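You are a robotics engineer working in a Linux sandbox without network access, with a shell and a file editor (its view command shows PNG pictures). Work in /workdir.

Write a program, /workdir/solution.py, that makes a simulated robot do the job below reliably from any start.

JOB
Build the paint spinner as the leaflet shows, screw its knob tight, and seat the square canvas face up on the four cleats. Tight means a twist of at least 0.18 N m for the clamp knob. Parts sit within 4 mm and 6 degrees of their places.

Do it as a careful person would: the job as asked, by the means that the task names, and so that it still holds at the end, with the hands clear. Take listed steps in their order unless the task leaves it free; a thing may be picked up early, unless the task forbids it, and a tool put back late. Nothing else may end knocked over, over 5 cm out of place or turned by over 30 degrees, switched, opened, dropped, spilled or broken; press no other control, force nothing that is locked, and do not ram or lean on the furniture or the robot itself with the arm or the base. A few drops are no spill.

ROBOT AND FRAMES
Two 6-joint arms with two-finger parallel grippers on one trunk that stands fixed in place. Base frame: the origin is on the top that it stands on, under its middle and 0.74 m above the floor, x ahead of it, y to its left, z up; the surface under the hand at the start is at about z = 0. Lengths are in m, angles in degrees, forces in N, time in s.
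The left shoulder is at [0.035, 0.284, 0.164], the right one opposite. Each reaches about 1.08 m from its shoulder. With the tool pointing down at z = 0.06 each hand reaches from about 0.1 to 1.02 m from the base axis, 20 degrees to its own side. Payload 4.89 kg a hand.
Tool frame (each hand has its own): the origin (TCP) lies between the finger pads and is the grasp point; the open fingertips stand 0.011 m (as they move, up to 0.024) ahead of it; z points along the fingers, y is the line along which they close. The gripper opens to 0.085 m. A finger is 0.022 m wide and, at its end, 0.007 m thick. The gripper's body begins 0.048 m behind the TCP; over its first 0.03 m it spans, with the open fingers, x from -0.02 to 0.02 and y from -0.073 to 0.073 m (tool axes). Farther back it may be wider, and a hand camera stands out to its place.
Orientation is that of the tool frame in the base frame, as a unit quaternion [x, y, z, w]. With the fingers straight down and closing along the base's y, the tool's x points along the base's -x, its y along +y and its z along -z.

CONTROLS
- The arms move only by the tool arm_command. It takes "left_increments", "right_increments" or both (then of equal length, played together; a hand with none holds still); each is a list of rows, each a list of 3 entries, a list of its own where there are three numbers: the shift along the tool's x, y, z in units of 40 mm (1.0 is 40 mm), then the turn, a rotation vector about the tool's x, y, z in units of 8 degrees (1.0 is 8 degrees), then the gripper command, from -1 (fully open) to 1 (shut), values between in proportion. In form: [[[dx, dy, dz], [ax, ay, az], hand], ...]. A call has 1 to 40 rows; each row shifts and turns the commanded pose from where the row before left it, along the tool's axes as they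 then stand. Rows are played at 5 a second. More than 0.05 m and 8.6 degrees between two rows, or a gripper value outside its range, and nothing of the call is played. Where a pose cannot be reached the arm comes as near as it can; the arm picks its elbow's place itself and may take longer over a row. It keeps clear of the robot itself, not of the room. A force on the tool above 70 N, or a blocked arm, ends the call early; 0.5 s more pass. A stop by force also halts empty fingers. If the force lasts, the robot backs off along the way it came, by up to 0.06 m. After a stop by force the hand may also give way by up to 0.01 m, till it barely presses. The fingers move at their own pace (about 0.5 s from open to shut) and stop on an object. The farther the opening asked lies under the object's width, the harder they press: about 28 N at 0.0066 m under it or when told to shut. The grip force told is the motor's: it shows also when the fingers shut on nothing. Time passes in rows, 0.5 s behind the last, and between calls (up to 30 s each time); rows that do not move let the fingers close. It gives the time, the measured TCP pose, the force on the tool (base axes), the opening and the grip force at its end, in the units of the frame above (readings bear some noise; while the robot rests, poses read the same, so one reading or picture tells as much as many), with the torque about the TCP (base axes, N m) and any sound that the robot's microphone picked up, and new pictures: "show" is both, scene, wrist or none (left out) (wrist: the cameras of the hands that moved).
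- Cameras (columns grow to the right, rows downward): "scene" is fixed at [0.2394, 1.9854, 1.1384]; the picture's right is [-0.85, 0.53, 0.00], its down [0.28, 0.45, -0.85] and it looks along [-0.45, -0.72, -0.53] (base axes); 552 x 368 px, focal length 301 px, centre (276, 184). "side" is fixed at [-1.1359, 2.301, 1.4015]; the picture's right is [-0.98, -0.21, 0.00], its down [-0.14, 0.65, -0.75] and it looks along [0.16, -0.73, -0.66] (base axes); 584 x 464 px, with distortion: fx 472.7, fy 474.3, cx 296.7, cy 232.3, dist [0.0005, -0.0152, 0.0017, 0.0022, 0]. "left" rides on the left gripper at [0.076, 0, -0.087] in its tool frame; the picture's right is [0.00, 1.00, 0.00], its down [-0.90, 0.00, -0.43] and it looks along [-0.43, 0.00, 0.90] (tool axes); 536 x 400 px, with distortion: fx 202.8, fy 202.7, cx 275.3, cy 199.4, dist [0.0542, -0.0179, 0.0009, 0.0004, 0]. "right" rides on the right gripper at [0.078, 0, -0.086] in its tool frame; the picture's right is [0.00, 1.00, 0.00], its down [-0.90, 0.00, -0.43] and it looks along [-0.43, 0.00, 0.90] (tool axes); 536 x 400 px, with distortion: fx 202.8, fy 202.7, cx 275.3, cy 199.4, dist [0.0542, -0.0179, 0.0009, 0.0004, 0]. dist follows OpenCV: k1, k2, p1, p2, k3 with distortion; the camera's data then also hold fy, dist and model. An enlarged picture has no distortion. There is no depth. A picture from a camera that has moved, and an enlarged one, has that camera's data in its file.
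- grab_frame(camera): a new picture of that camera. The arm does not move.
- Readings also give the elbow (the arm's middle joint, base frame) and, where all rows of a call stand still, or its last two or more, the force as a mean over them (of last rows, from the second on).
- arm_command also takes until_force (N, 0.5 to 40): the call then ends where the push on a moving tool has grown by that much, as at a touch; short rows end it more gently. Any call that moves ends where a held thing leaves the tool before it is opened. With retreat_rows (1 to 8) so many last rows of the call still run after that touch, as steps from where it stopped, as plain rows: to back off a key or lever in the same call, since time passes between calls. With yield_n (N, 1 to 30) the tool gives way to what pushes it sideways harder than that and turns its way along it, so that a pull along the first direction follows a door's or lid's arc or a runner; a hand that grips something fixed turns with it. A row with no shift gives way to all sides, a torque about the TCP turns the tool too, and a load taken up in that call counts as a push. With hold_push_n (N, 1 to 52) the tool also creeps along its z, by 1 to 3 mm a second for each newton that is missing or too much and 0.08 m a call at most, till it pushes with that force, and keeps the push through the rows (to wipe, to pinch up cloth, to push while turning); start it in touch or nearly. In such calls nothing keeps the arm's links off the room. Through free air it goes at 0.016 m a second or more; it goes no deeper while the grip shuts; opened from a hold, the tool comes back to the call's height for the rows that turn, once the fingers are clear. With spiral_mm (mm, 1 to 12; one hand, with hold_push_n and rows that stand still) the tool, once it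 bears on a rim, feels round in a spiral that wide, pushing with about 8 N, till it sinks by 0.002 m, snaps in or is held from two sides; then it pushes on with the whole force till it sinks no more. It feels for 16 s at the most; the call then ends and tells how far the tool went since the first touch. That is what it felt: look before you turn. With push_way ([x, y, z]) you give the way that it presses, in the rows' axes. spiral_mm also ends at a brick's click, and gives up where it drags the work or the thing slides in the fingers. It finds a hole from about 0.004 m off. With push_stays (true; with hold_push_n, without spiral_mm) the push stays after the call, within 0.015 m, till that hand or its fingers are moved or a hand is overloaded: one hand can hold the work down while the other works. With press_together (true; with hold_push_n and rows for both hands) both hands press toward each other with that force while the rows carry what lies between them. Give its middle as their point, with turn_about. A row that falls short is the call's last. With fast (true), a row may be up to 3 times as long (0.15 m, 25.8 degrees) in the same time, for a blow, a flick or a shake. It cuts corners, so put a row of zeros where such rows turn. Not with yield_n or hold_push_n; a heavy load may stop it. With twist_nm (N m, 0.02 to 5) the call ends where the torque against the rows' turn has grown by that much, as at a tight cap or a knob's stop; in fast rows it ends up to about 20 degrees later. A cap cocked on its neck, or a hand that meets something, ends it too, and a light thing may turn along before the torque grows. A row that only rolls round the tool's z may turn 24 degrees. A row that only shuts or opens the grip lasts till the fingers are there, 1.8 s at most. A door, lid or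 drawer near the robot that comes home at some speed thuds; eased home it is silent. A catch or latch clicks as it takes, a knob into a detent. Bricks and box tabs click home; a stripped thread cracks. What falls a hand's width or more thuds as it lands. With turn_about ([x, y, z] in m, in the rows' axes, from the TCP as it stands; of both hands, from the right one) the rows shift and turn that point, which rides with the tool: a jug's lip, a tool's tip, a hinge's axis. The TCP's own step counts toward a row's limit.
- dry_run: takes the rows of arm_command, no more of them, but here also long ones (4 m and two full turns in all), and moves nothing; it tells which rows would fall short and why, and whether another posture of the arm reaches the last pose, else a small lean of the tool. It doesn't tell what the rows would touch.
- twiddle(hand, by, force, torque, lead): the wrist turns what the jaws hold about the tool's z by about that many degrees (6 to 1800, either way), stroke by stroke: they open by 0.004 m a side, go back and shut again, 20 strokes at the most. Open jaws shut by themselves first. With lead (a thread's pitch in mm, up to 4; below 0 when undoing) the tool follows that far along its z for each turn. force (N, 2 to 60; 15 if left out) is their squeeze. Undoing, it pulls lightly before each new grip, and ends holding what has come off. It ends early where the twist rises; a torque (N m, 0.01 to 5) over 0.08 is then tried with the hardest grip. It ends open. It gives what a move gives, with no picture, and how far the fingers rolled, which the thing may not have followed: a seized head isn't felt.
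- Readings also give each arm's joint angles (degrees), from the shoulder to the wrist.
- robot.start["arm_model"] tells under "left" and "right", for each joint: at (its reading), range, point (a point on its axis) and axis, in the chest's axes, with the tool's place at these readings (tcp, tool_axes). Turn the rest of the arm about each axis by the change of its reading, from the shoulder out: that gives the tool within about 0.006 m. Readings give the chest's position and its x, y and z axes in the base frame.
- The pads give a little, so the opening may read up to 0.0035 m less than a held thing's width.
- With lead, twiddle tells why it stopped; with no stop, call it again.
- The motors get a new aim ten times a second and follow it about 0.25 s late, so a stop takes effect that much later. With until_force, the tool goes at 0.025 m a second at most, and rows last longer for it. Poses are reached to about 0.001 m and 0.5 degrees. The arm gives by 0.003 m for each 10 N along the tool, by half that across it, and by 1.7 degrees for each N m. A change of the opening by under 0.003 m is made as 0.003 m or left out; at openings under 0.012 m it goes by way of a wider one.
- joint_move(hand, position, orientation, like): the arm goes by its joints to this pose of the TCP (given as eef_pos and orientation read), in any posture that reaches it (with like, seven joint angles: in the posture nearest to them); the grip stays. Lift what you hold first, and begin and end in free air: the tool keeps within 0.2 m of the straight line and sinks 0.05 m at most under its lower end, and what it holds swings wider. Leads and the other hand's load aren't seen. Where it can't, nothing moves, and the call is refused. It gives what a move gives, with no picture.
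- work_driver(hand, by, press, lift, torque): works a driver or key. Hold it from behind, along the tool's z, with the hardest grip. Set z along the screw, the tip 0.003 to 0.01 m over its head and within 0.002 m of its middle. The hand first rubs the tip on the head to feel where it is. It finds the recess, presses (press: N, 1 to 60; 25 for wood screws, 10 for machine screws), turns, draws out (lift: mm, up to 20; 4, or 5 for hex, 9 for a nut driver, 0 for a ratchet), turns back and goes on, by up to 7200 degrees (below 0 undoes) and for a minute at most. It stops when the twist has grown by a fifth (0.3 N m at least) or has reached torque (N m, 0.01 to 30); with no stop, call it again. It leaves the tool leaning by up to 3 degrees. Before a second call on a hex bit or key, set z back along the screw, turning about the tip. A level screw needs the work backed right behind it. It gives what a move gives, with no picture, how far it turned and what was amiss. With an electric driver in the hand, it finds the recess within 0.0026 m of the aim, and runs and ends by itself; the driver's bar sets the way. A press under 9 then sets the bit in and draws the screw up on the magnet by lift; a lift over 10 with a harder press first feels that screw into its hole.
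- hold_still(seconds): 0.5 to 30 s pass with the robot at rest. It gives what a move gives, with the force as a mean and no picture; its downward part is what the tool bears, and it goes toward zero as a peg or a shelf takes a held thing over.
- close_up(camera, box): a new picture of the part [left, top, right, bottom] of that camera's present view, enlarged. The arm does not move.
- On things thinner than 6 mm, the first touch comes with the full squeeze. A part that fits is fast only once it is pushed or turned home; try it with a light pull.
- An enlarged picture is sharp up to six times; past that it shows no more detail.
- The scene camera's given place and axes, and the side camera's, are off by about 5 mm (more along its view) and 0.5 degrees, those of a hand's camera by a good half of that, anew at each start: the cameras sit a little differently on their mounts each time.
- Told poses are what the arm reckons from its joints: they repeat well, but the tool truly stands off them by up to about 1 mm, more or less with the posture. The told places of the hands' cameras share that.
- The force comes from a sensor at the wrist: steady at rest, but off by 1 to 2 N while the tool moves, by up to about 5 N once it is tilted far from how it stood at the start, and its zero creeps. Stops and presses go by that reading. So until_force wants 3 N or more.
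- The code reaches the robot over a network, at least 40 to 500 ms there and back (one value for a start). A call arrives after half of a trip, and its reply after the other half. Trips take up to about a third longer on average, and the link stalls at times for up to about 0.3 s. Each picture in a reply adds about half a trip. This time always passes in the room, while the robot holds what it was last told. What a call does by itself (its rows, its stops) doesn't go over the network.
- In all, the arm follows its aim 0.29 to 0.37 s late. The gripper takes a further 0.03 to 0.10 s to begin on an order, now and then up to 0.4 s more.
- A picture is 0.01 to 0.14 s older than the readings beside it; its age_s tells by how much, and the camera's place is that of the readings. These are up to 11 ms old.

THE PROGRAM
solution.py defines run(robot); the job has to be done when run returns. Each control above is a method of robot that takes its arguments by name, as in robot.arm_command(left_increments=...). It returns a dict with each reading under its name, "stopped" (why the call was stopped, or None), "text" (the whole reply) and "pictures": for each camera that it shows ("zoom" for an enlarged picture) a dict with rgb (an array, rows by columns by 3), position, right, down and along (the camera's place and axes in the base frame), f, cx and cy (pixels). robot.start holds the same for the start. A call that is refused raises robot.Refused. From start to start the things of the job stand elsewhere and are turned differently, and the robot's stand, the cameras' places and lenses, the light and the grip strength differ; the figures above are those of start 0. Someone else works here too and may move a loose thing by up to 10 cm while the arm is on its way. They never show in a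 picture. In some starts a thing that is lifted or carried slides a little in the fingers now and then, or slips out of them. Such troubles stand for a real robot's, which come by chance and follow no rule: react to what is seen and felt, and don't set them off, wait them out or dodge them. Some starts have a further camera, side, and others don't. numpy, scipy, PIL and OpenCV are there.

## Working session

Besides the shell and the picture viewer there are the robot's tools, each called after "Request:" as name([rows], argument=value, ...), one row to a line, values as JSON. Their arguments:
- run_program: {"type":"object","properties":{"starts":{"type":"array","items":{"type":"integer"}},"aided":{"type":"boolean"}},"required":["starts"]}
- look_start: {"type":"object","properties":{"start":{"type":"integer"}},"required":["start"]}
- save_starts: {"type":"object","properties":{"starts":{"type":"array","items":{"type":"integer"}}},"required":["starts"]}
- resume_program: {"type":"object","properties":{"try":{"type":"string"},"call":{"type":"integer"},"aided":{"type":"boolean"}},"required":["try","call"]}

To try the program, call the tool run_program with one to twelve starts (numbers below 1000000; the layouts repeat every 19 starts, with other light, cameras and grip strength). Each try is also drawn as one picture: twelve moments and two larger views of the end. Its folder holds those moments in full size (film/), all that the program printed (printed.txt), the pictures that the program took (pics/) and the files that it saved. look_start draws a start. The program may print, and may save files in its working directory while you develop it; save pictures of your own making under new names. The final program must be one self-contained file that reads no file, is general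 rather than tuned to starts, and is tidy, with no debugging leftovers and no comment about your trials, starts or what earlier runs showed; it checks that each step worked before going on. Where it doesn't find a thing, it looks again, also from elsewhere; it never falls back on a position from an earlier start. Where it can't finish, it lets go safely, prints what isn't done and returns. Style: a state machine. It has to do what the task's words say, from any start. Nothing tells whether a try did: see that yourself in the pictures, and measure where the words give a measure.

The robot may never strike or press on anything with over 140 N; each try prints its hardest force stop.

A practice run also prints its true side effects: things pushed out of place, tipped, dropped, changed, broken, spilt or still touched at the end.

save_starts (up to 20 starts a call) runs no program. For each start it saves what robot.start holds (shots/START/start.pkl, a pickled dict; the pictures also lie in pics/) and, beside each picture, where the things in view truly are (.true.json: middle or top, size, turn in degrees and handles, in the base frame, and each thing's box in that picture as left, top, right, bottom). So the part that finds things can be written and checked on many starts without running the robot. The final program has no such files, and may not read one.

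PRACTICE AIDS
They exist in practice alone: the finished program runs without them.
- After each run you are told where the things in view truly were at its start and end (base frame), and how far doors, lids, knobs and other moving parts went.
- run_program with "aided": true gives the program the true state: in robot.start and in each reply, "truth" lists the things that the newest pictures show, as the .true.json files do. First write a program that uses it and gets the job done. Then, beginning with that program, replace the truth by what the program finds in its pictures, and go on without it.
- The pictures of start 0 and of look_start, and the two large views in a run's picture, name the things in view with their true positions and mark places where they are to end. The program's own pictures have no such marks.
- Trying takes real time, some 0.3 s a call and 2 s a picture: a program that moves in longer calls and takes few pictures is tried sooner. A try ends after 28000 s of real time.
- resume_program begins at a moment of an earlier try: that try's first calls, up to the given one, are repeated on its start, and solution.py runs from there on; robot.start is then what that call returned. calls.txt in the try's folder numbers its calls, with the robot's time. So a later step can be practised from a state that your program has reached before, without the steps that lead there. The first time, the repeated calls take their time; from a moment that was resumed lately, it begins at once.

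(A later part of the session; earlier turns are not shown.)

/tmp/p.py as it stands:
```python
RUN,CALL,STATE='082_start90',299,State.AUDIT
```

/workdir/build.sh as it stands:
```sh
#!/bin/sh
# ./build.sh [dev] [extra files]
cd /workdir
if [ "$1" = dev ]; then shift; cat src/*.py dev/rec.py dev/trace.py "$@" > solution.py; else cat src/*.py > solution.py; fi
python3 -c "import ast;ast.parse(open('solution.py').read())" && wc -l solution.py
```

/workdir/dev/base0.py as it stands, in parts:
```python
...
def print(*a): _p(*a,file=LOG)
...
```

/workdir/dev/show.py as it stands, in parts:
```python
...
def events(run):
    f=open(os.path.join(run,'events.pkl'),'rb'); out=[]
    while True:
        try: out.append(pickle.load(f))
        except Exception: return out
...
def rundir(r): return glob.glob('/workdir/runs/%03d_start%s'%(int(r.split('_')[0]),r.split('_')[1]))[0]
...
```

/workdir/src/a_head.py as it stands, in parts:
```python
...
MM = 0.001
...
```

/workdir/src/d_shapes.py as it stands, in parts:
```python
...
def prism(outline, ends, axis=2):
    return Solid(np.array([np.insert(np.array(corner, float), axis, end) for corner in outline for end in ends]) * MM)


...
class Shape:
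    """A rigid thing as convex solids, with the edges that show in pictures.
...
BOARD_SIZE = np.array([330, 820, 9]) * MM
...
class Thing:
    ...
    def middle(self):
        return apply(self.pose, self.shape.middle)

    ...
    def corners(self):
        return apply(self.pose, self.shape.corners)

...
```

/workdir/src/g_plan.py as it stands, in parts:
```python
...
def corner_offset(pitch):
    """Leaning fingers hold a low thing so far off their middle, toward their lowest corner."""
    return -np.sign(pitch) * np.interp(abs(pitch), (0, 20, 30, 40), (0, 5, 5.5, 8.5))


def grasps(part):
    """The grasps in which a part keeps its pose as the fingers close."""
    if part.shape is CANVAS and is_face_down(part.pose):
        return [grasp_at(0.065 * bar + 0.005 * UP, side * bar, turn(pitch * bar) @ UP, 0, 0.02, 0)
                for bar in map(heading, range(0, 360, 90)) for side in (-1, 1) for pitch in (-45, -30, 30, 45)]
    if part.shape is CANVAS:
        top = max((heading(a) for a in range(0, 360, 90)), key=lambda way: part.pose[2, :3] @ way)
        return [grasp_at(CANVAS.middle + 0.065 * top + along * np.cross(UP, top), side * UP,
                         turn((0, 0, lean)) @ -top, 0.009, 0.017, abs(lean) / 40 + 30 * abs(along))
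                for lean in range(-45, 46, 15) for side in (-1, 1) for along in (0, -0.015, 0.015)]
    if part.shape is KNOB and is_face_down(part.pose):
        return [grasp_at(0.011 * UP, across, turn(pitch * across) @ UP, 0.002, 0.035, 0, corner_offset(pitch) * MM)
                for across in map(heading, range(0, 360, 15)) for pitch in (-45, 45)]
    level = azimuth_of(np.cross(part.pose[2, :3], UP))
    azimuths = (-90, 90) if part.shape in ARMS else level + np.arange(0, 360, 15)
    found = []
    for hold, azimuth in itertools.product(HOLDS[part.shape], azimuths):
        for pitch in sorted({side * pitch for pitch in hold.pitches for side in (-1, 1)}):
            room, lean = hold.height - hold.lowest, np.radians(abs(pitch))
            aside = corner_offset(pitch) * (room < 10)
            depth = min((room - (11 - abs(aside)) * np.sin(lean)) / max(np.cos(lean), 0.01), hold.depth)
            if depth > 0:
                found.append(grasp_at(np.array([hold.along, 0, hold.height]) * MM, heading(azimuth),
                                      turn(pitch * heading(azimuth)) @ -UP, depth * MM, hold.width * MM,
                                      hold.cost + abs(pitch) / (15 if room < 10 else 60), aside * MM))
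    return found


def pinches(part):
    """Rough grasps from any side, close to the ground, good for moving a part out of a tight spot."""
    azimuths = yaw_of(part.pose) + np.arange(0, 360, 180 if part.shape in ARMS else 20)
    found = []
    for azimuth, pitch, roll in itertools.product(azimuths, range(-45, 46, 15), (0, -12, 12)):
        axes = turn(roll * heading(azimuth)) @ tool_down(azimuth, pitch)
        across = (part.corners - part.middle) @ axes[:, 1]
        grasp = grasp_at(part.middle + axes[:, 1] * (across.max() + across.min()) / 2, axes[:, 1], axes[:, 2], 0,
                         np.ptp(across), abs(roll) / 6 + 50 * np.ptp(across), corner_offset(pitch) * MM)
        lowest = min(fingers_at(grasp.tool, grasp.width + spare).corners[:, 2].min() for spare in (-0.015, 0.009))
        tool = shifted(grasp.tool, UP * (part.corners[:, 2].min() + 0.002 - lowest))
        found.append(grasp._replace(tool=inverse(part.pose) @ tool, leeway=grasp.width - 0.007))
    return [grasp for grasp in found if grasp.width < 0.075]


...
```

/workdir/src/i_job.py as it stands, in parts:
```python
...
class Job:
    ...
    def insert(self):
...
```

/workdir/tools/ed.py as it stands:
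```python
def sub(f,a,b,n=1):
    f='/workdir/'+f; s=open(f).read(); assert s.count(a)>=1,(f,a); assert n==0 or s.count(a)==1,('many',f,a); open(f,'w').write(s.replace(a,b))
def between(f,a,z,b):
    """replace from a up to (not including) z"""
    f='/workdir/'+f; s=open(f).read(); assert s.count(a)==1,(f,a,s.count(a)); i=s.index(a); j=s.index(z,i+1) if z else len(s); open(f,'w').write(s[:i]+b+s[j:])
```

```bash
cd /workdir; sed -n 300,573p src/i_job.py; cat dev/t_gap.py
```

```text
            put = planner.put(arm, arm.grip, arm.width, goals, self.rise)
            if put and self.pilot.go(put.hover, [put.there]):
                if part.shape is CANVAS and not self.feel_in(shifted(put.there.tool, 0.017 * UP)):
                    arm.glide(put.hover.tool, step=0.015)
                    break
                depth = arm.aim[2, 3] - put.there.tool[2, 3] + 0.006
                arm.move(shifted(arm.aim, -depth * UP), step=0.003, until_force=4)
                self.let_go(put.opening)
                part.pose = self.scene.resting(part.shape, part.pose[:3, :3], part.middle)
                if part.shape is CANVAS:
                    part.pose = edge_up(part.pose)
                elif tilt_of(part.pose) < 110:
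                    self.moved.add(part)
                return State.RECOVER
        raise Trouble(f"there is no place to lay the {part.name} down")

    def carry(self):
        arm, planner = self.arm, Planner(self.scene, self.part, self.shunned)
        if self.watcher is arm:
            self.lookout.gauge(arm, arm)
        self.put = planner.put(arm, arm.grip, arm.width, self.goals(self.open_steps), self.rise)
        if not self.put:
            return State.SET_ASIDE
        if self.watcher is arm:
            self.pilot.travel(self.put.hover, self.put.there)
        else:
            self.pilot.follow(self.canvas_routes())
        if self.rig.bumped:
            raise Trouble("something was touched on the way")
        return State.INSERT

    def insert(self):
        scene, arm, part, before = self.scene, self.arm, self.part, self.scene.spinner
        self.lookout.locate(self.watcher)
        if scene.covered and is_near(before, scene.spinner, 0.003, 3):
            scene.place_spinner(before)     # what was measured with the whole cross in view is more exact
        self.lookout.gauge(arm, self.watcher)
        step = self.step = min(self.open_steps, key=lambda step: norm((scene.spinner @ step.seat - part.pose)[:2, 3]))
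        goal = most_like(part.shape, self.goals([step])[0], part.pose)
        if angle_between(part.pose[:3, 2], UP) > 8:
            raise Trouble(f"the {part.name} does not lie right way up in the fingers")
        if part.shape is CLEAT:
            aside = (scene.spinner @ step.seat)[:3, :2] @ PIN_AIMS[self.fumbles % len(PIN_AIMS)] * MM
            goal = shifted(self.lookout.find_hole(arm, goal), aside)
        there = goal @ inverse(arm.grip)
        arm.settle(shifted(there, (step.entry - step.fall + 0.003) * UP))
        self.in_doubt = True
        if not {CLEAT: self.pin_in, CANVAS: self.lay_on}.get(part.shape, self.feel_in)(there):
            self.in_doubt = part.shape is CANVAS
            arm.glide(shifted(arm.aim, step.entry * UP), step=0.002)
            arm.glide(shifted(there, self.rise * UP), step=0.015)
            raise Trouble(f"the {part.name} did not go onto its seat")
        self.let_go(self.put.opening)
        return State.CHECK

    def feel_in(self, home):
        """Lowers the held part till it bears, nudging it where it catches; tells whether the tool got home."""
        arm, goal = self.arm, home @ self.arm.grip
        frame, free = upright(goal[:3, 3], yaw_of(goal)), arm.force
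        leeway = 0.005 if self.part.shape is WASHER else 0.0015      # the washer slides down the rest by itself
        beyond = 0.005 * (self.part.shape is KNOB)      # let go before it bears, the knob may topple off the stud
        for x, y, spin in NUDGES:
            there = frame @ upright((x * MM, y * MM, 0), spin) @ inverse(frame) @ home
            relief = ARM_GIVE * max((arm.force - free)[2] - FIRM_PUSH, 0)
            arm.move(shifted(there, UP * (arm.aim[2, 3] + relief - there[2, 3])))
            arm.aim = shifted(arm.aim, -relief * UP)    # that only eased the push, and the tool stayed
            arm.move(shifted(there, -beyond * UP), step=0.002, until_force=FIRM_PUSH, yield_n=1.5)
            if arm.tool[2, 3] - there[2, 3] < leeway:
                return True
        return False

    @staticmethod
    def ease_down(arm, height):
        """Lowers the tool bit by bit to this height, or till it touches; gives the force in free air."""
        forces = [arm.feel(arm.aim)] * 3
        for _ in range(round((arm.tool[2, 3] - height) / MM)):
            forces.append(arm.feel(shifted(arm.aim, -MM * UP)))
            if (forces[-1] - np.mean(forces[-5:-2], axis=0))[2] > LIGHT_TOUCH:
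                break
        return np.mean(forces[2:6], axis=0)

    def pin_in(self, there):
        """Lowers a cleat into its hole and takes its load off the cross; tells whether it went in."""
        arm = self.arm
        free = self.ease_down(arm, there[2, 3])
        if arm.tool[2, 3] - there[2, 3] > 0.002:
            return False
        for _ in range(2):
            load = arm.force - free
            relief = np.sign(load) * (np.r_[np.abs(load[:2]), load[2]] > CROSS_LOAD)
            if relief.any():
                arm.feel(shifted(arm.aim, MM * relief))
        return True

    def lay_on(self, there):
        """Lowers the canvas till the cleats bear it; tells whether that is on their shoulders."""
        self.ease_down(self.arm, there[2, 3] - SEAT_LEEWAY)
        return self.arm.tool[2, 3] - there[2, 3] < SEAT_LEEWAY

    def check(self):
        if self.part.shape is not CANVAS:
            self.lookout.locate(self.watcher)
        if not self.verify(self.watcher, self.part, self.step):
            raise Trouble(f"the {self.part.name} does not sit in its place")
        self.shunned = []
        self.in_doubt = self.shape is CANVAS    # the cleats are counted over before and after it goes on
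        return State.DECIDE

    def tighten(self):
        scene = self.scene
        for worker, helper in Planner(scene, None).stations()[:6]:
            for reach in (worker, helper):
                reach.there.arm.jaws(reach.opening)
            if self.pilot.follow(self.pilot.routes_for_both(worker.hover, helper.hover)):
                break
        else:
            raise Trouble("there is no room for both hands at the spinner")
        arm, before = worker.there.arm, scene.spinner
        self.lookout.locate(arm)
        change = scene.spinner @ inverse(before)
        self.in_doubt = True
        try:
            arm.other.settle(change @ helper.hover.tool)
            if arm.other.move(change @ helper.there.tool, step=0.004, until_force=4):
                raise Trouble("the hand that is to hold the cross met something")
            arm.other.jaws(0.028)
            arm.settle(change @ worker.there.tool)
            tight = self.screw(arm)
        finally:
            for reach in (worker, helper):
                hand = reach.there.arm
                hand.jaws(reach.opening)
                hand.glide(shifted(hand.aim, reach.hover.tool[:3, 3] - reach.there.tool[:3, 3]), step=0.015)
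        self.lookout.locate(arm)
        if not (tight and self.verify(arm, scene.knob, TIGHTENING)):
            raise Trouble("the knob is not screwed down tight")
        self.in_doubt = False
        return State.DECIDE

    def screw(self, arm):
        """Turns the knob down, stroke by stroke; tells whether the twist rose to the torque wanted."""
        lowest = arm.tool[2, 3] - KNOB_TRAVEL
        for _ in range(5):
            angle = float(np.clip(360 * (arm.tool[2, 3] - lowest) / (THREAD_PITCH * MM), 30, 1800))
            reply = self.rig.call("twiddle", hand=arm.name, by=angle, lead=THREAD_PITCH, torque=KNOB_TORQUE)
            arm.aim, arm.opening = arm.tool, arm.width
            if "torque asked for" in (reply["stopped"] or ""):
                return True
        return False

    def hoist(self):
        """Carries a face-up canvas between both hands: off the spinner if it lies on it, else onto the cleats."""
        scene, canvas, planner = self.scene, self.scene.canvas, Planner(self.scene, self.scene.canvas)
        for arm in self.rig.arms:
            arm.jaws(0.0)
        goals = scene.spare_places(canvas, np.eye(3), 15) if scene.buried else self.goals(self.open_steps)
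        for pair, waypoints in itertools.islice(planner.hoists(goals), 12):
            hovers = planner.pair_postures(pair, pair.aim @ CLASP_HOVER, CLASP_OPEN)
            if self.pilot.follow(self.pilot.routes_for_both(*hovers)):
                break
        else:
            canvas.pose = None
            raise Trouble("there is no room for both hands at the canvas")
        grip = inverse(pair.aim) @ canvas.pose
        if not (self.lookout.inspect_stray(canvas, self.rig.arms) and is_near(pair.aim @ grip, canvas.pose, 0.005, 4)):
            raise Trouble("the canvas lies otherwise than it seemed to")
        there, canvas.pose, self.in_doubt = canvas.pose @ inverse(grip), None, True
        pair.aim = pair.aim @ CLASP_HOVER
        try:
            self.carry_between(pair, there, waypoints)
        finally:
            pair.spread_to(CLASP_OPEN)
            pair.glide(pair.aim @ CLASP_HOVER, step=0.015)
        return State.RECOVER

    def carry_between(self, pair, there, waypoints):
        """Comes down beside the canvas, clasps it, and carries it along the waypoints till it bears at the last."""
        pair.glide(there @ pose(-0.03 * UP), step=0.015)
        if pair.move(there, step=0.004, until_force=5):
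            raise Trouble("the fingers met something beside the canvas")
        pair.spread_to(CLASP_SHUT)
        for waypoint in waypoints[:-1]:
            if pair.squeeze < 4:
                raise Trouble("the canvas is not held between the hands")
            pair.glide(waypoint, waypoint, waypoint)
        self.ease_down(pair, waypoints[-1][2, 3] - SEAT_LEEWAY)

    def audit(self):
        """Looks the spinner over, for the part that is due and for the cleats."""
        scene, shape = self.scene, CLEAT if self.shape is CANVAS else self.shape
        arm = self.lookout.overlook(Planner(scene, None).overlooks[self.setbacks::3])
        if shape is CLEAT:
            arm = self.count_over(arm, CANVAS)
            if scene.canvas.pose is None:
                return State.SURVEY
        perhaps_there = [Thing(shape, scene.spinner @ step.seat) for step in self.to_do if step.shape is shape]
        self.lookout.locate(arm, *perhaps_there)
        if scene.covered:
            for cleat in self.lookout.missing_cleats():
                self.strike_off(cleat)
                cleat.pose = None
            if self.to_do:
                self.strike_off(scene.canvas)
        else:
            self.count_over(arm, shape)
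        self.in_doubt = False
        return State.DECIDE

    def count_over(self, arm, shape):
        """Finds out anew which parts of this shape are built in, with a second look from elsewhere if one seems
        to be gone; gives the arm that looked last."""
        scene = self.scene
        steps = [step for step in LEAFLET if step.shape is shape and step is not TIGHTENING]
        seats = [(scene.spinner @ step.seat)[:3, 3] for step in steps]
        parts = [part for part in scene.parts if part.shape is shape and part is not arm.other.load
                 and (part.pose is None or is_face_up(part.pose) and cdist([part.pose[:3, 3]], seats).min() < 0.035)]
        done_before = set(self.done)
        for part in parts:
            self.strike_off(part)
        self.share_out(arm, parts, steps)
        if done_before - self.done:
            eye = Posture.of(arm).eye
            posts = [post for post in Planner(scene, None).overlooks if norm(post.eye - eye) > 0.12]
            arm = self.lookout.overlook(posts + [Posture.of(arm)])
            self.share_out(arm, parts, steps)
        return arm

    def share_out(self, arm, parts, steps):
        """Looks at the seat of each of these steps that is not done, for one of the parts that are not built in."""
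        loose = [part for part in parts if part not in self.scene.seats]
        for part in loose:
            part.pose = None
        for step in steps:
            unplaced = [part for part in loose if part.pose is None]
            if unplaced and step not in self.done:
                self.verify(arm, unplaced[0], step)

    def recover(self):
        self.troubles[len(self.done)] += 1
        self.fumbles += 1
        if self.setbacks > MOST_TROUBLES:
            return State.GIVE_UP
        if self.holding:
            self.rig.call("hold_still", seconds=1.0)
            if self.arm.width < 0.004:
                self.arm.load = self.part.pose = None
                self.in_doubt = True
        if self.arm:
            self.pilot.make_way(self.arm.other, Posture.of(self.arm).spheres, 0.04)
        return State.DECIDE

    def finish(self):
        for arm in self.rig.arms:
            self.pilot.park(arm)
        print("The spinner is built, its knob is tight and the canvas is seated.")
        return State.END

    def give_up(self):
            if self.holding:
                self.set_aside()
            if self.holding:
                self.arm.move(shifted(self.arm.aim, -self.arm.aim[2, 3] * UP), step=0.005, until_force=4)
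                self.let_go(self.arm.width + 0.01)
        for arm in self.rig.arms:
                self.pilot.park(arm)
        print("Not done:", "; ".join(step.words for step in self.to_do) or "the last check of the finished spinner")
        return State.END


def run(robot):
    Job(robot).run()
import sys,time; sys.path.insert(0,'/workdir/dev')
from show import *
S=source(); run='105_147'; E=events(rundir(run))
e=[e for e in E if e['kind']=='SURVEY' and e['call']==596][0]
class R0: start=pickle.load(open(rundir(run)+'/start.pkl','rb'))
def lying(m,az,tilt):
    Q=S.turn((0,0,az))@S.turn((0,tilt,0)); return S.pose(np.array(m)-Q@S.CLEAT.middle,Q)
def trial(T):
    job=S.Job(R0); sc=scene_of(S,e['before']); job.scene=sc; job.pilot.scene=sc; job.pilot.choose_parks(job.rig.arms)
    job.done={S.LEAFLET[k] for k in e['done']}; c=[c for c in sc.cleats if c not in sc.seats][0]; c.pose=T(sc); t=time.process_time()
    try: job.plan(); return '%s %s cost %.1f+%.1f lean %d/%d w %d cpu %.0f'%(job.arm.name,'detour' if job.detour else '',job.pick.cost,job.put.cost,S.lean_of(job.pick.there.tool),S.lean_of(job.put.there.tool),job.grasp_plan.width*1e3,time.process_time()-t)
    except S.Trouble as x: return str(x)
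if __name__=='__main__':
    print('cross',trial(lambda sc: lying((.3413,.0406,.0985),85,79)))
    for az in range(0,360,30):
        print('gap',az,trial(lambda sc: lying((.5236,-.0194,.018),az,100)))
```

```bash
cd /workdir; grep -n "^LEAFLETS" -A1 keep/final_v3.py keep/src_v4/d_shapes.py; cat dev/sim.py | head -120
```

```text
keep/final_v3.py:728:LEAFLETS = Shape("leaflets", bulk=[prism([(168, 0), (168, 8), (345, 270), (385, 270), (385, 0)], (-275, 760), axis=1)])
keep/final_v3.py-729-ROOM = Shape("room", bulk=[block((-450, 400), (-800, 900), (-500, 0)), block((375, 900), (-1500, 1500), (0, 1500)),
--
keep/src_v4/d_shapes.py:174:LEAFLETS = Shape("leaflets", bulk=[prism([(168, 0), (168, 8), (345, 270), (385, 270), (385, 0)], (-275, 760), axis=1)])
keep/src_v4/d_shapes.py-175-ROOM = Shape("room", bulk=[block((-450, 400), (-800, 900), (-500, 0)), block((375, 900), (-1500, 1500), (0, 1500)),
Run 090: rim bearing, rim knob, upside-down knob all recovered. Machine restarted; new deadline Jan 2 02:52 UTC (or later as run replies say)
Run 091: clean v3 on 112-123
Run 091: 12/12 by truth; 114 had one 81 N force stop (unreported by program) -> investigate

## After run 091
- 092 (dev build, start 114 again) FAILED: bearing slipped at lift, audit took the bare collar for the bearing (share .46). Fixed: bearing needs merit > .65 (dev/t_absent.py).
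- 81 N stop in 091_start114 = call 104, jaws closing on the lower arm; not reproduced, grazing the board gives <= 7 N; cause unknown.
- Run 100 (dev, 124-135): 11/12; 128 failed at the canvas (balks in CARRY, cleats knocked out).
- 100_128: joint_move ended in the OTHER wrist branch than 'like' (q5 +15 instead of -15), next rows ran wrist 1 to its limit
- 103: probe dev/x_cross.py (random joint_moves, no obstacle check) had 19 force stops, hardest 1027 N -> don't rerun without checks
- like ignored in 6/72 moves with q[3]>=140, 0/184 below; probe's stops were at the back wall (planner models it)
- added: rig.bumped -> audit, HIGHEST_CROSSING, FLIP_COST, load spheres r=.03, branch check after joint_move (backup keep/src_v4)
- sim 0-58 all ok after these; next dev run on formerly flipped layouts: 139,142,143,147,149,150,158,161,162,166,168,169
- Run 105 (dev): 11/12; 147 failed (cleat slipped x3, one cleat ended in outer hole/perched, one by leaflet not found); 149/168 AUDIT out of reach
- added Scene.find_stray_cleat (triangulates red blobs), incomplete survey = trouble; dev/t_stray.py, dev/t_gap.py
"""Offline kinematic run of the state machine with perfect perception. python3 dev/sim.py 0-18 | 100-140 [-v]"""
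import sys,time,traceback; sys.path.insert(0,'/workdir/dev')
from show import *
from scipy.spatial.transform import Rotation
S=source(); cv2.setNumThreads(1)
FOUND=pickle.load(open('/workdir/dev/found.pkl','rb'))
def set_board(sc,B): sc.board.pose=sc.leaflets.pose=B; sc.room.pose=S.upright(B[:3,3])
def split(F): return (F[0],F[1:]) if abs(F[0][2,3])<1e-4 and abs(F[1][2,3]-0.009)<2e-3 else (F[-1],F[:-1])
def layout(n):
    if n<19: return split(FOUND[n])
    rng=np.random.default_rng(n); sc=S.Scene(); B=S.upright((rng.uniform(.30,.356),rng.uniform(-.07,.066),0),rng.normal(0,.5)); set_board(sc,B)
    sc.canvas.pose=B@S.RACK
    bases=[S.Thing(S.Shape('b',bulk=[S.lathe([(78,0),(78,100)])]),S.pose((.06,y,0))) for y in(-.42,.42)]
    pegs=S.Thing(S.Shape('p',bulk=S.BOARD.solids[1:]),B)
    for k,p in enumerate(sc.parts[:11]):
        for t in range(500):
            b,P=split(FOUND[rng.integers(19)]); j=rng.integers(7,11) if k>=7 else k
            m=S.apply(B@S.inverse(b)@P[j],p.shape.middle)+np.r_[rng.normal(0,.025,2),0]*(p is not sc.washer)
            Q=S.turn((0,0,90+rng.normal(0,10) if 'arm' in p.name else rng.uniform(0,360)))
            if k>=7 and rng.random()<.09: Q=Q@S.turn((0,80,0))
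            off=sc.off_board(m)
            if p is sc.hub and -.006<off<.045 and rng.random()<.6: Q=Q@S.turn((0,60,0))@S.turn((0,0,rng.uniform(0,90)))
            elif p.shape in(S.BEARING,S.KNOB) and 0<off<.013: Q=S.turn((0,-17,0))
            elif p is sc.hub and -.002<off<.016 or k>=7 and abs(off)<.005: continue
            p.pose=sc.resting(p.shape,Q,m); sk=S.apply(p.pose,p.shape.skin)
            if p is sc.washer or S.Space(sc.known(p)+bases+[pegs,sc.mast,sc.leaflets]).gap(sk)>.008 and S.norm((m-S.apply(B,S.WASHER_STAND))[:2])>.045: break
    return B,[p.pose for p in sc.parts]
class Fake:
    class Refused(Exception): pass
    def __init__(s,n):
        s.start=pickle.load(open('/workdir/shots/%d/start.pkl'%(n%19),'rb')); s.r=dict(s.start); s.hits={}; s.n=0; s.state=''
    def bind(s,job): s.job=job; s.aim={a.name:a.tool for a in job.rig.arms}
    def put(s,a,T,q):
        s.r[a.name+'_eef_pos']=T[:3,3].copy(); s.r[a.name+'_orientation']=Rotation.from_matrix(T[:3,:3]).as_quat(); s.r[a.name+'_joint angles']=np.insert(q,2,0); s.aim[a.name]=T
        job=s.job; p=S.Posture(a,q); H=S.hand_points(T,s.r[a.name+'_width']); L=np.vstack([p.inner[10:],p.outer])
        g={'hand':s.space.gap(H),'link':s.space.gap(L[:,:3],L[:,3]),'arm':S.sphere_gap(p.spheres,S.Posture(a.other,a.other.joints).spheres)-.015,
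           'self':S.sphere_gap(np.vstack([p.outer[9:],p.hand]),p.inner[:21])-.02}
        if a.load and s.state=='carry': g['load']=s.space.gap(S.apply(T@a.grip,a.load.shape.skin))
        for k,v in g.items():
            key=(s.state,job.to_do[0].shape.name if job.to_do else '',k)
            if v<-.0006 and key[::2]!=('set_aside','hand'): s.hits[key]=min(s.hits.get(key,0),round(v*1e3))
    def reply(s,text='',stopped=None):
        s.n+=1; s.r['time_s']+=0.8; return dict(s.r,text=text,stopped=stopped)
    def arm_command(s,left_increments=None,right_increments=None,**k):
        a=s.job.rig.arms[left_increments is None]; T=s.aim[a.name]; q=a.joints; s.space=S.Space(s.job.scene.obstacles(s.job.part,a.load))
        for d,w,g in left_increments or right_increments:
            assert S.norm(d)*.04<=.0501 and S.norm(w)*8<=8.6
            T=T@S.pose(np.array(d)*.04,S.turn(np.array(w)*8)); q2=a.model.solve(T,1 if q[4]>0 else -1,0.0); s.r['time_s']+=.2
            if q2 is None or np.abs(q2-q).max()>60: return s.reply('out of reach')
            q=q2; o=(1-g)/2*.085; s.r[a.name+'_width']=o if o>.002 or s.state not in('grasp',) and not a.load else s.job.grasp_plan.width; s.put(a,T,q)
        return s.reply()
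    def joint_move(s,hand,position,orientation,like):
        a=getattr(s.job.rig,hand); s.space=S.Space(s.job.scene.obstacles(s.job.part)); s.state in('carry','finish','audit','hoist','set_aside') or s.hits.update({(s.state,'','joint_move'):0})
        s.put(a,S.pose(position,Rotation.from_quat(orientation).as_matrix()),np.array(like)[list(S.JOINTS)]); return s.reply()
    def hold_still(s,seconds): return s.reply()
    def twiddle(s,**k): return s.reply('','torque asked for')
def simulate(n,verbose=False,hook=None):
    B,P=layout(n); robot=Fake(n); job=S.Job(robot); robot.bind(job); sc=job.scene; out=[]; t0=time.process_time(); true=dict(zip(sc.parts,P))
    S.print=lambda *a: out.append((job.to_do[0].shape.name+' ' if job.to_do else '')+' '.join(map(str,a)))
    for a in job.rig.arms: a.camera.look_wide=lambda: None; a.camera.balance=lambda v: None
    sc.find_board=lambda v: set_board(sc,B)
    def find(v,wanted):
        for p in wanted: p.pose=true[p]
    sc.find=find; L=job.lookout
    def calibrate(arm):
        tip=S.apply(sc.foot.pose,S.SPINDLE_TIP.middle); ok=0
        for yaw,offset in S.SPINDLE_VIEWS:
            R=S.tool_down(yaw-45*arm.model.side); ok+=job.pilot.visit(arm,S.pose(tip-R@offset*1e-3,R))
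        if ok<5: out.append('calib only %d'%ok)
        sc.place_spinner(S.pose(sc.foot.pose[:3,3]))
    def inspect(arm,part):
        eye=(arm.tool@arm.camera.mount)[:3,3]; o=S.Posture(arm.other,arm.other.joints)
        if any(t.hides([part.middle],eye) for t in sc.known(part)+[sc.mast] if t.distance([part.middle])[0]>.009) or S.sphere_gap(np.c_[np.linspace(eye,part.middle,20),np.zeros(20)],np.vstack([o.spheres,S.Posture(arm,arm.joints).inner]))<0: out.append('hidden '+part.name)
        return True
    L.calibrate=calibrate; L.inspect=inspect; L.gauge=lambda *a: None; L.locate=lambda *a: None; L.find_hole=lambda a,g: g; L.is_seated=lambda *a: True
    mc=L.missing_cleats; lose=['-u' in sys.argv]
    def missing():
        seen=[]
        class V:
            def mask(s,c): seen.append(1); return np.ones((4,4),np.uint8)
            def project(s,p): return np.ones((len(p),2))
        for a in job.rig.arms: a.camera.look_at=lambda *a: V()
        n0=robot.r['time_s']; mc()
        if len(seen)<4 or robot.r['time_s']-n0>45: out.append('under saw %d in %d s'%(len(seen),robot.r['time_s']-n0))
        if lose[0]: lose[0]=False; sc.cleats[0].pose=None; true[sc.cleats[0]]=P[7]; gone.append(sc.seats[sc.cleats[0]]); return [sc.cleats[0]]
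        return []
    gone=[]
    def seated(arm,part,seat):
        if robot.state=='check': gone[:]=[g for g in gone if g is not seat]
        return not any(g is seat for g in gone)
    L.missing_cleats=missing; L.is_seated=seated
    def wrap(name):
        f=getattr(job,name)
        def g():
            robot.state=name; t=time.process_time()
            if hook: hook(job,name)
            try: r=f()
            finally:
                for p in sc.known(): true[p]=p.pose
            if name=='plan' and r is S.State.APPROACH:
                if job.put.there.branch<0: out.append("flip")
                if job.detour: out.append(('pinch ' if job.grasp_plan.leeway>.004 else 'detour ')+job.part.name)
                if verbose: print('plan',job.part.name,(job.part.middle*1e3).round(),job.arm.name,'cost %.1f+%.1f lean %d/%d w %d'%(job.pick.cost,job.put.cost,S.lean_of(job.pick.there.tool),S.lean_of(job.put.there.tool),job.grasp_plan.width*1e3),job.pick.there.q.round(),job.put.there.q.round(),'cpu %.1f t %d'%(time.process_time()-t,robot.r['time_s']))
            return r
        setattr(job,name,g)
    for st in S.State:
        if st is not S.State.END: wrap(st.name.lower())
    S.MOST_TROUBLES=4
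    try: job.run()
    except KeyboardInterrupt: return job
    except Exception: out.append(traceback.format_exc())
    done=not job.to_do; msgs=[m for m in dict.fromkeys(out) if 'is built' not in m and 'Not done' not in m]
    return '%d %s t%d cpu%d %s %s'%(n,'ok' if done else 'FAIL',robot.r['time_s'],time.process_time()-t0,['%s%s'%(m,' x%d'%out.count(m) if out.count(m)>1 else '') for m in msgs] or '',' '.join('%s:%s'%('/'.join(k),v) for k,v in robot.hits.items()))
if __name__=='__main__':
    from multiprocessing import Pool
    N=[]
    for a in sys.argv[1].split(','): N+=list(range(int(a.split('-')[0]),int(a.split('-')[-1])+1))
    if '-v' in sys.argv:
        for n in N: print(simulate(n,True))
    else:
```

```bash
cd /workdir; export OMP_NUM_THREADS=1 OPENBLAS_NUM_THREADS=1; PYTHONPATH=tools python3 - <<'E'
from ed import sub
sub('src/d_shapes.py','''LEAFLETS = Shape("leaflets", bulk=[prism([(168, 0), (168, 8), (345, 270), (385, 270), (385, 0)], (-275, 760), axis=1)])
''','''LEAFLETS = Shape("leaflets", bulk=[prism([(x, 0), (x + 142, 268), (385, 268), (385, 0)], ends, axis=1)
                                   for x, ends in ((177, (-275, 260)), (171, (260, 760)))])
''')
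E
./build.sh; (time python3 dev/sim.py 0-18) 2>&1 | tail -30; python3 dev/t_gap.py
```

```text
2697 solution.py
0 ok t645 cpu17 ['detour cleat'] 
5 ok t635 cpu14 ['detour cleat'] 
9 ok t605 cpu31 ['canvas CARRY: there is no free way to the spinner for both hands'] 
10 ok t596 cpu15 ['detour cleat'] 
14 ok t647 cpu26 ['canvas APPROACH: there is no free way to the spinner for both hands x2'] 
clean 14 of 19 time,cpu [613.7143  14.3571]

real	2m45.594s
user	5m12.401s
sys	0m0.161s
cross left  cost 3.1+2.5 lean 38/39 w 27 cpu 0
gap 0 there is no way to take hold of the cleat
gap 30 there is no way to take hold of the cleat
gap 60 there is no way to take hold of the cleat
gap 90 there is no way to take hold of the cleat
gap 120 there is no way to take hold of the cleat
gap 150 there is no way to take hold of the cleat
gap 180 left detour cost 3.3+1.3 lean 4/24 w 27 cpu 1
gap 210 right detour cost 9.4+3.2 lean 46/46 w 41 cpu 3
gap 240 there is no way to take hold of the cleat
gap 270 right detour cost 9.4+3.2 lean 46/46 w 41 cpu 3
gap 300 there is no way to take hold of the cleat
gap 330 there is no way to take hold of the cleat
```

```bash
cd /workdir; export OMP_NUM_THREADS=1 OPENBLAS_NUM_THREADS=1; python3 dev/sim.py 9,14 -v 2>&1 | grep -i "canvas"; sed -n 120,140p dev/sim.py; ls dev
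```

```text
plan canvas [ 390. -185.   85.] left cost 0.3+9.9 lean 0/90 w 17 [ 50.  29.  80. 109.  90. -40.] [ 66.  39.  96.  44. 164. -90.] cpu 0.4 t 477
plan canvas [ 440. -284.   85.] right cost 0.2+9.0 lean 0/90 w 17 [  0. -10. 126. 117.  90. -90.] [ 74.  39.  94.  44. 156. -90.] cpu 0.3 t 490
plan canvas [ 440. -284.   85.] right cost 0.2+9.0 lean 0/90 w 17 [  0. -10. 126. 117.  90.  90.] [ 74.  39.  94.  44. 156.  90.] cpu 0.3 t 510
plan canvas [ 440. -284.   85.] right cost 2.5+8.0 lean 30/90 w 17 [-20. -12. 131. 108.  62.  67.] [ -8.  25. 122.  57.  28.  90.] cpu 0.4 t 530
14 ok t641 cpu28 ['canvas APPROACH: there is no free way to the spinner for both hands x2'] 
    else:
        with Pool(2) as Pl:
            clean=[]
            for o in Pl.imap(simulate,N):
                if len(o.replace('carry//joint_move:0','').replace('finish//joint_move:0','').split())>4: print(o[:400],flush=True)
                else: clean.append([int(o.split()[2][1:]),int(o.split()[3][3:])])
            print('clean',len(clean),'of',len(N),'time,cpu',np.mean(clean,0) if clean else '')
base0.py
canv.py
cl.py
clean.py
corr.pkl
data.py
ends.py
fake
feel1.py
feels.py
found.pkl
loads.py
probe.py
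probe2.py
raw.py
rec.py
resume.py
show.py
sim.py
slides.py
t_absent.py
t_arm.py
t_bias.py
t_bias2.py
t_board0.py
t_calib.py
t_cast.py
t_colour.py
t_dims.py
t_dims2.py
t_dry.py
t_face.py
t_find.py
t_gap.py
t_hoist.py
t_hoist2.py
t_inspect.py
t_lugs.py
t_parts.py
t_pinup.py
t_plan.py
t_rack.py
t_rim.py
t_seated.py
t_stray.py
t_stray2.py
t_tight.py
t_watch.py
t_wb.py
t_z.py
tr.py
trace.py
why.py
x_base.py
x_bush.py
x_can.py
x_can2.py
x_can3.py
x_cross.py
x_cycle.py
x_drop.py
x_drop2.py
x_dry.py
x_dry2.py
x_go.py
x_hand.py
x_head.py
x_ins.py
x_knob.py
x_look.py
x_noise.py
x_odd.py
x_press.py
x_press2.py
x_press3.py
x_probe.py
x_probe2.py
x_rel.py
x_rel2.py
x_skip.py
x_survey.py
x_washer.py
x_wiggle.py
```

```bash
cd /workdir; export OMP_NUM_THREADS=1 OPENBLAS_NUM_THREADS=1; cat dev/t_stray.py; cat dev/resume.py dev/x_go.py; grep -n "SURVEY\|not found\|Trouble\|:" runs/105_start147/printed.txt | tail -40
```

```text
import sys,time; sys.path.insert(0,'/workdir/dev')
from show import *
S=source(); run=sys.argv[1]; R=load_views(rundir(run)); E=events(rundir(run))
sw=[e for e in E if e['kind']=='sweep']
for k in map(int,sys.argv[2].split(',')):
    a,b=sw[k],sw[k+1]; sc=scene_of(S,a['before'])
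    V=[make_view(S,R[i]) for i in range(a['v0'],b['v1']) if R[i]['tag']=='sweep']
    for v,i in zip(V,[i for i in range(a['v0'],b['v1']) if R[i]['tag']=='sweep']): v.camera.gains=a['after']['arms'][R[i]['hand']].get('gains',np.ones(3))
    sc.astray={S.CLEAT}; F=[]; f0=S.Fit.__init__
    def fi(self,views,*a,**k):
        f0(self,views,*a,**k)
        if len(views)>1: F.append((round(self.share,2),len(views),(S.apply(self.pose,S.CLEAT.middle)*1e3).round().tolist(),round(S.tilt_of(self.pose))))
    S.Fit.__init__=fi; t=time.process_time(); sc.take_stock(V,[]); S.Fit.__init__=f0
    print(k,a['v0'],b['v1'],'cpu %.1f'%(time.process_time()-t),[(None if p.pose is None else ((p.middle*1e3).round(1).tolist(),round(S.tilt_of(p.pose)))) for p in sc.cleats if p not in sc.seats]); print('   ',sorted(F)[::-1][:40:3])
import glob, os
def _all(f):
    f=open(f,'rb'); out=[]
    while True:
        try: out.append(pickle.load(f))
        except Exception: return out
def restore(robot,run,call,kind=None):
    d='/workdir/runs/'+run
    class R0: start=pickle.load(open(d+'/start.pkl' if os.path.exists(d+'/start.pkl') else '/workdir/shots/%s/start.pkl'%run.split('start')[1],'rb'))
    job=Job(R0); job.rig.robot=robot; job.rig.call('hold_still',seconds=0.5); NC[0]=call+1
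    e=[e for e in _all(d+'/events.pkl') if e.get('call')==call and kind in(None,e['kind'])][0]; sn=e['before']; sc=job.scene
    sc.board.pose=sc.leaflets.pose=sn['board']; sc.room.pose=upright(sn['board'][:3,3])
    for p,T in zip(sc.parts,sn['poses']): p.pose=T
    sc.seats={sc.parts[k]:next((t.seat for t in LEAFLET if t.shape is sc.parts[k].shape and np.allclose(t.seat,s)),s) for k,s in sn['seats'].items()}; sc.spinner=sn['spinner']
    V=_all(d+'/views.pkl')
    for a in job.rig.arms:
        s=sn['arms'][a.name]; a.camera.gains=s.get('gains',np.ones(3)); s['width']=a.width if s['width'] is None else s['width']; a.aim=a.tool if s['aim'] is None else s['aim']; a.grip=s['grip']; a.load=s['load'] and sc.parts[s['load']]; a.opening=0 if a.load else s['width']
        a.camera.correction=sn['arms'][a.name].get('corr',([np.eye(4)]+[v['corr'] for v in V if v['hand']==a.name])[-1])
        if a.load: job.arm,job.part=a,a.load
    job.uncalibrated=[]; job.done={LEAFLET[k] for k in e['done']}; job.origin=e['origin']; job.grasp_plan=Grasp(None,0,0); job.pilot.choose_parks(job.rig.arms)
    return job
def run(robot):
    job=restore(robot,RUN,CALL); job.in_doubt=STATE is State.AUDIT; job.start=lambda: STATE; job.run()
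1:CARRY: the lower arm slipped out of the fingers
2:CARRY: the cleat slipped out of the fingers
3:SET_ASIDE: the cleat slipped out of the fingers
4:AUDIT: the spinner has moved or turned
5:SET_ASIDE: the cleat slipped out of the fingers
6:APPROACH: the cleat lies otherwise than it seemed to
7:SURVEY: not found: cleat, cleat
8:SURVEY: not found: cleat, cleat
9:SURVEY: not found: cleat, cleat
10:SURVEY: not found: cleat, cleat
11:SURVEY: not found: cleat, cleat
12:SURVEY: not found: cleat, cleat
13:SURVEY: not found: cleat, cleat
14:SURVEY: not found: cleat, cleat
15:SURVEY: not found: cleat, cleat
16:SURVEY: not found: cleat, cleat
17:SURVEY: not found: cleat, cleat
18:SURVEY: not found: cleat, cleat
19:SURVEY: not found: cleat, cleat
20:Not done: put in a cleat; put in a cleat; seat the canvas
```

```bash
cd /workdir; export OMP_NUM_THREADS=1 OPENBLAS_NUM_THREADS=1; PYTHONPATH=tools python3 - <<'E'
from ed import sub
sub('src/g_plan.py','''    found = []
    for azimuth, pitch, roll in itertools.product(azimuths, range(-45, 46, 15), (0, -12, 12)):
''','''    bottom, found = part.corners[:, 2].min(), []
    grounds = {bottom, max(bottom, min(BOARD_SIZE[2], part.middle[2] - 0.006))}     # the board may lie beside it
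    for azimuth, pitch, roll, ground in itertools.product(azimuths, range(-45, 46, 15), (0, -12, 12), grounds):
''')
sub('src/g_plan.py','''np.ptp(across), abs(roll) / 6 + 50 * np.ptp(across), corner_offset(pitch) * MM)
''','''np.ptp(across), abs(roll) / 6 + 50 * np.ptp(across) + 2 * (ground > bottom),
                         corner_offset(pitch) * MM)
''')
sub('src/g_plan.py','''UP * (part.corners[:, 2].min() + 0.002 - lowest))''','''UP * (ground + 0.002 - lowest))''')
E
./build.sh; python3 dev/t_stray.py 105_147 5 ; python3 dev/t_gap.py
```

```text
2699 solution.py
5 161 179 cpu 3.7 [([401.7, 152.2, 20.6], 80), ([523.8, -20.4, 16.9], 99), ([341.3, 40.4, 98.6], 79)]
    [(0.65, 2, [341.0, 40.0, 99.0], 79), (0.64, 2, [341.0, 40.0, 98.0], 79)]
cross left  cost 3.1+2.5 lean 38/39 w 27 cpu 0
gap 0 left detour cost 5.7+0.0 lean 0/0 w 27 cpu 3
gap 30 left detour cost 6.9+1.0 lean 19/19 w 30 cpu 4
gap 60 left detour cost 6.0+0.0 lean 0/0 w 43 cpu 2
gap 90 left detour cost 7.6+1.0 lean 19/19 w 48 cpu 5
gap 120 left detour cost 6.0+0.1 lean 0/0 w 43 cpu 3
gap 150 left detour cost 7.1+1.0 lean 19/19 w 36 cpu 4
gap 180 left detour cost 3.3+1.3 lean 4/24 w 27 cpu 1
gap 210 left detour cost 6.9+1.0 lean 19/19 w 29 cpu 4
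gap 240 left detour cost 6.0+0.0 lean 0/0 w 43 cpu 3
gap 270 left detour cost 7.5+1.0 lean 19/19 w 45 cpu 4
gap 300 left detour cost 6.0+0.0 lean 0/0 w 43 cpu 2
gap 330 left detour cost 7.1+1.0 lean 19/19 w 35 cpu 4
```

```bash
cd /workdir; export OMP_NUM_THREADS=1 OPENBLAS_NUM_THREADS=1; python3 - <<'E'
import sys; sys.path.insert(0,'dev')
from show import *
E=events(rundir('105_147'))
print([(e['kind'],e['call']) for e in E if e['kind'] in('SURVEY',)])
E
echo "RUN,CALL,STATE='105_start147',400,State.SURVEY" > /tmp/p.py; ./build.sh dev dev/resume.py /tmp/p.py dev/x_go.py
```

```text
[('SURVEY', 47), ('SURVEY', 105), ('SURVEY', 355), ('SURVEY', 400), ('SURVEY', 515), ('SURVEY', 596), ('SURVEY', 647), ('SURVEY', 697), ('SURVEY', 747), ('SURVEY', 798), ('SURVEY', 848), ('SURVEY', 898), ('SURVEY', 948), ('SURVEY', 999), ('SURVEY', 1049), ('SURVEY', 1099), ('SURVEY', 1149), ('SURVEY', 1200)]
2813 solution.py
```

```bash
cd /workdir; echo "RUN,CALL,STATE='105_start147',596,State.SURVEY" > /tmp/p.py; ./build.sh dev dev/resume.py /tmp/p.py dev/x_go.py
```

```text
2813 solution.py
```

Request:
resume_program(try="105_start147", call=596)

```text
start 147: the program ran to its end; ended at 3055 s after 972 calls; force stops 0; side effects: none; picture: runs/106_start147/film.png
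truly, at the start (base frame, m): spinner foot middle [0.331, -0.058, 0.037], turned 144.0 degrees; spinner hub middle [0.209, 0.27, 0.039], turned -144.0 degrees; lower arm middle [0.34, 0.265, 0.015], turned -81.0 degrees; upper arm middle [0.483, 0.248, 0.015], turned -94.0 degrees; canvas cleat middle [0.476, 0.074, 0.033], turned -109.0 degrees; canvas cleat middle [0.478, -0.295, 0.033], turned -16.0 degrees; square canvas middle [0.44, -0.285, 0.085], turned -90.0 degrees; clamp knob middle [0.177, -0.316, 0.01], turned 43.0 degrees; spinner leaflet middle [0.634, -0.029, 0.133], turned -90.0 degrees; mailer leaflet middle [0.624, 0.485, 0.133], turned -90.0 degrees; spinner board middle [0.355, -0.035, 0.017], turned -90.0 degrees
truly, at the end (base frame, m): spinner foot middle [0.331, -0.058, 0.037], turned 144.0 degrees; spinner hub middle [0.331, -0.058, 0.073], turned -101.0 degrees; lower arm middle [0.331, -0.058, 0.081], turned -100.0 degrees; upper arm middle [0.331, -0.058, 0.081], turned -10.0 degrees; canvas cleat middle [0.349, 0.045, 0.098], turned -134.0 degrees; canvas cleat middle [0.318, -0.126, 0.1], turned -119.0 degrees; canvas cleat middle [0.343, 0.011, 0.1], turned 146.0 degrees; canvas cleat middle [0.4, -0.07, 0.1], turned 0.0 degrees; square canvas middle [0.439, -0.285, 0.085], turned -89.0 degrees; clamp knob middle [0.331, -0.058, 0.099], turned -121.0 degrees
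SURVEY: not found: cleat
APPROACH: the cleat lies otherwise than it seemed to
SURVEY: not found: cleat
GRASP: the fingers did not close on the cleat as they should
APPROACH: the cleat is not where it was
APPROACH: the cleat lies otherwise than it seemed to
SURVEY: not found: cleat
SURVEY: not found: cleat
APPROACH: the cleat is not where it was
APPROACH: the cleat is not where it was
SURVEY: not found: cleat
SURVEY: not found: cleat
SURVEY: not found: cleat
SURVEY: not found: cleat
SURVEY: not found: cleat
SURVEY: not found: cleat
SURVEY: not found: cleat
SURVEY: not found: cleat
APPROACH: the cleat is not where it was
APPROACH: the cleat is not where it was
Not done: put in a cleat; seat the canvas
```

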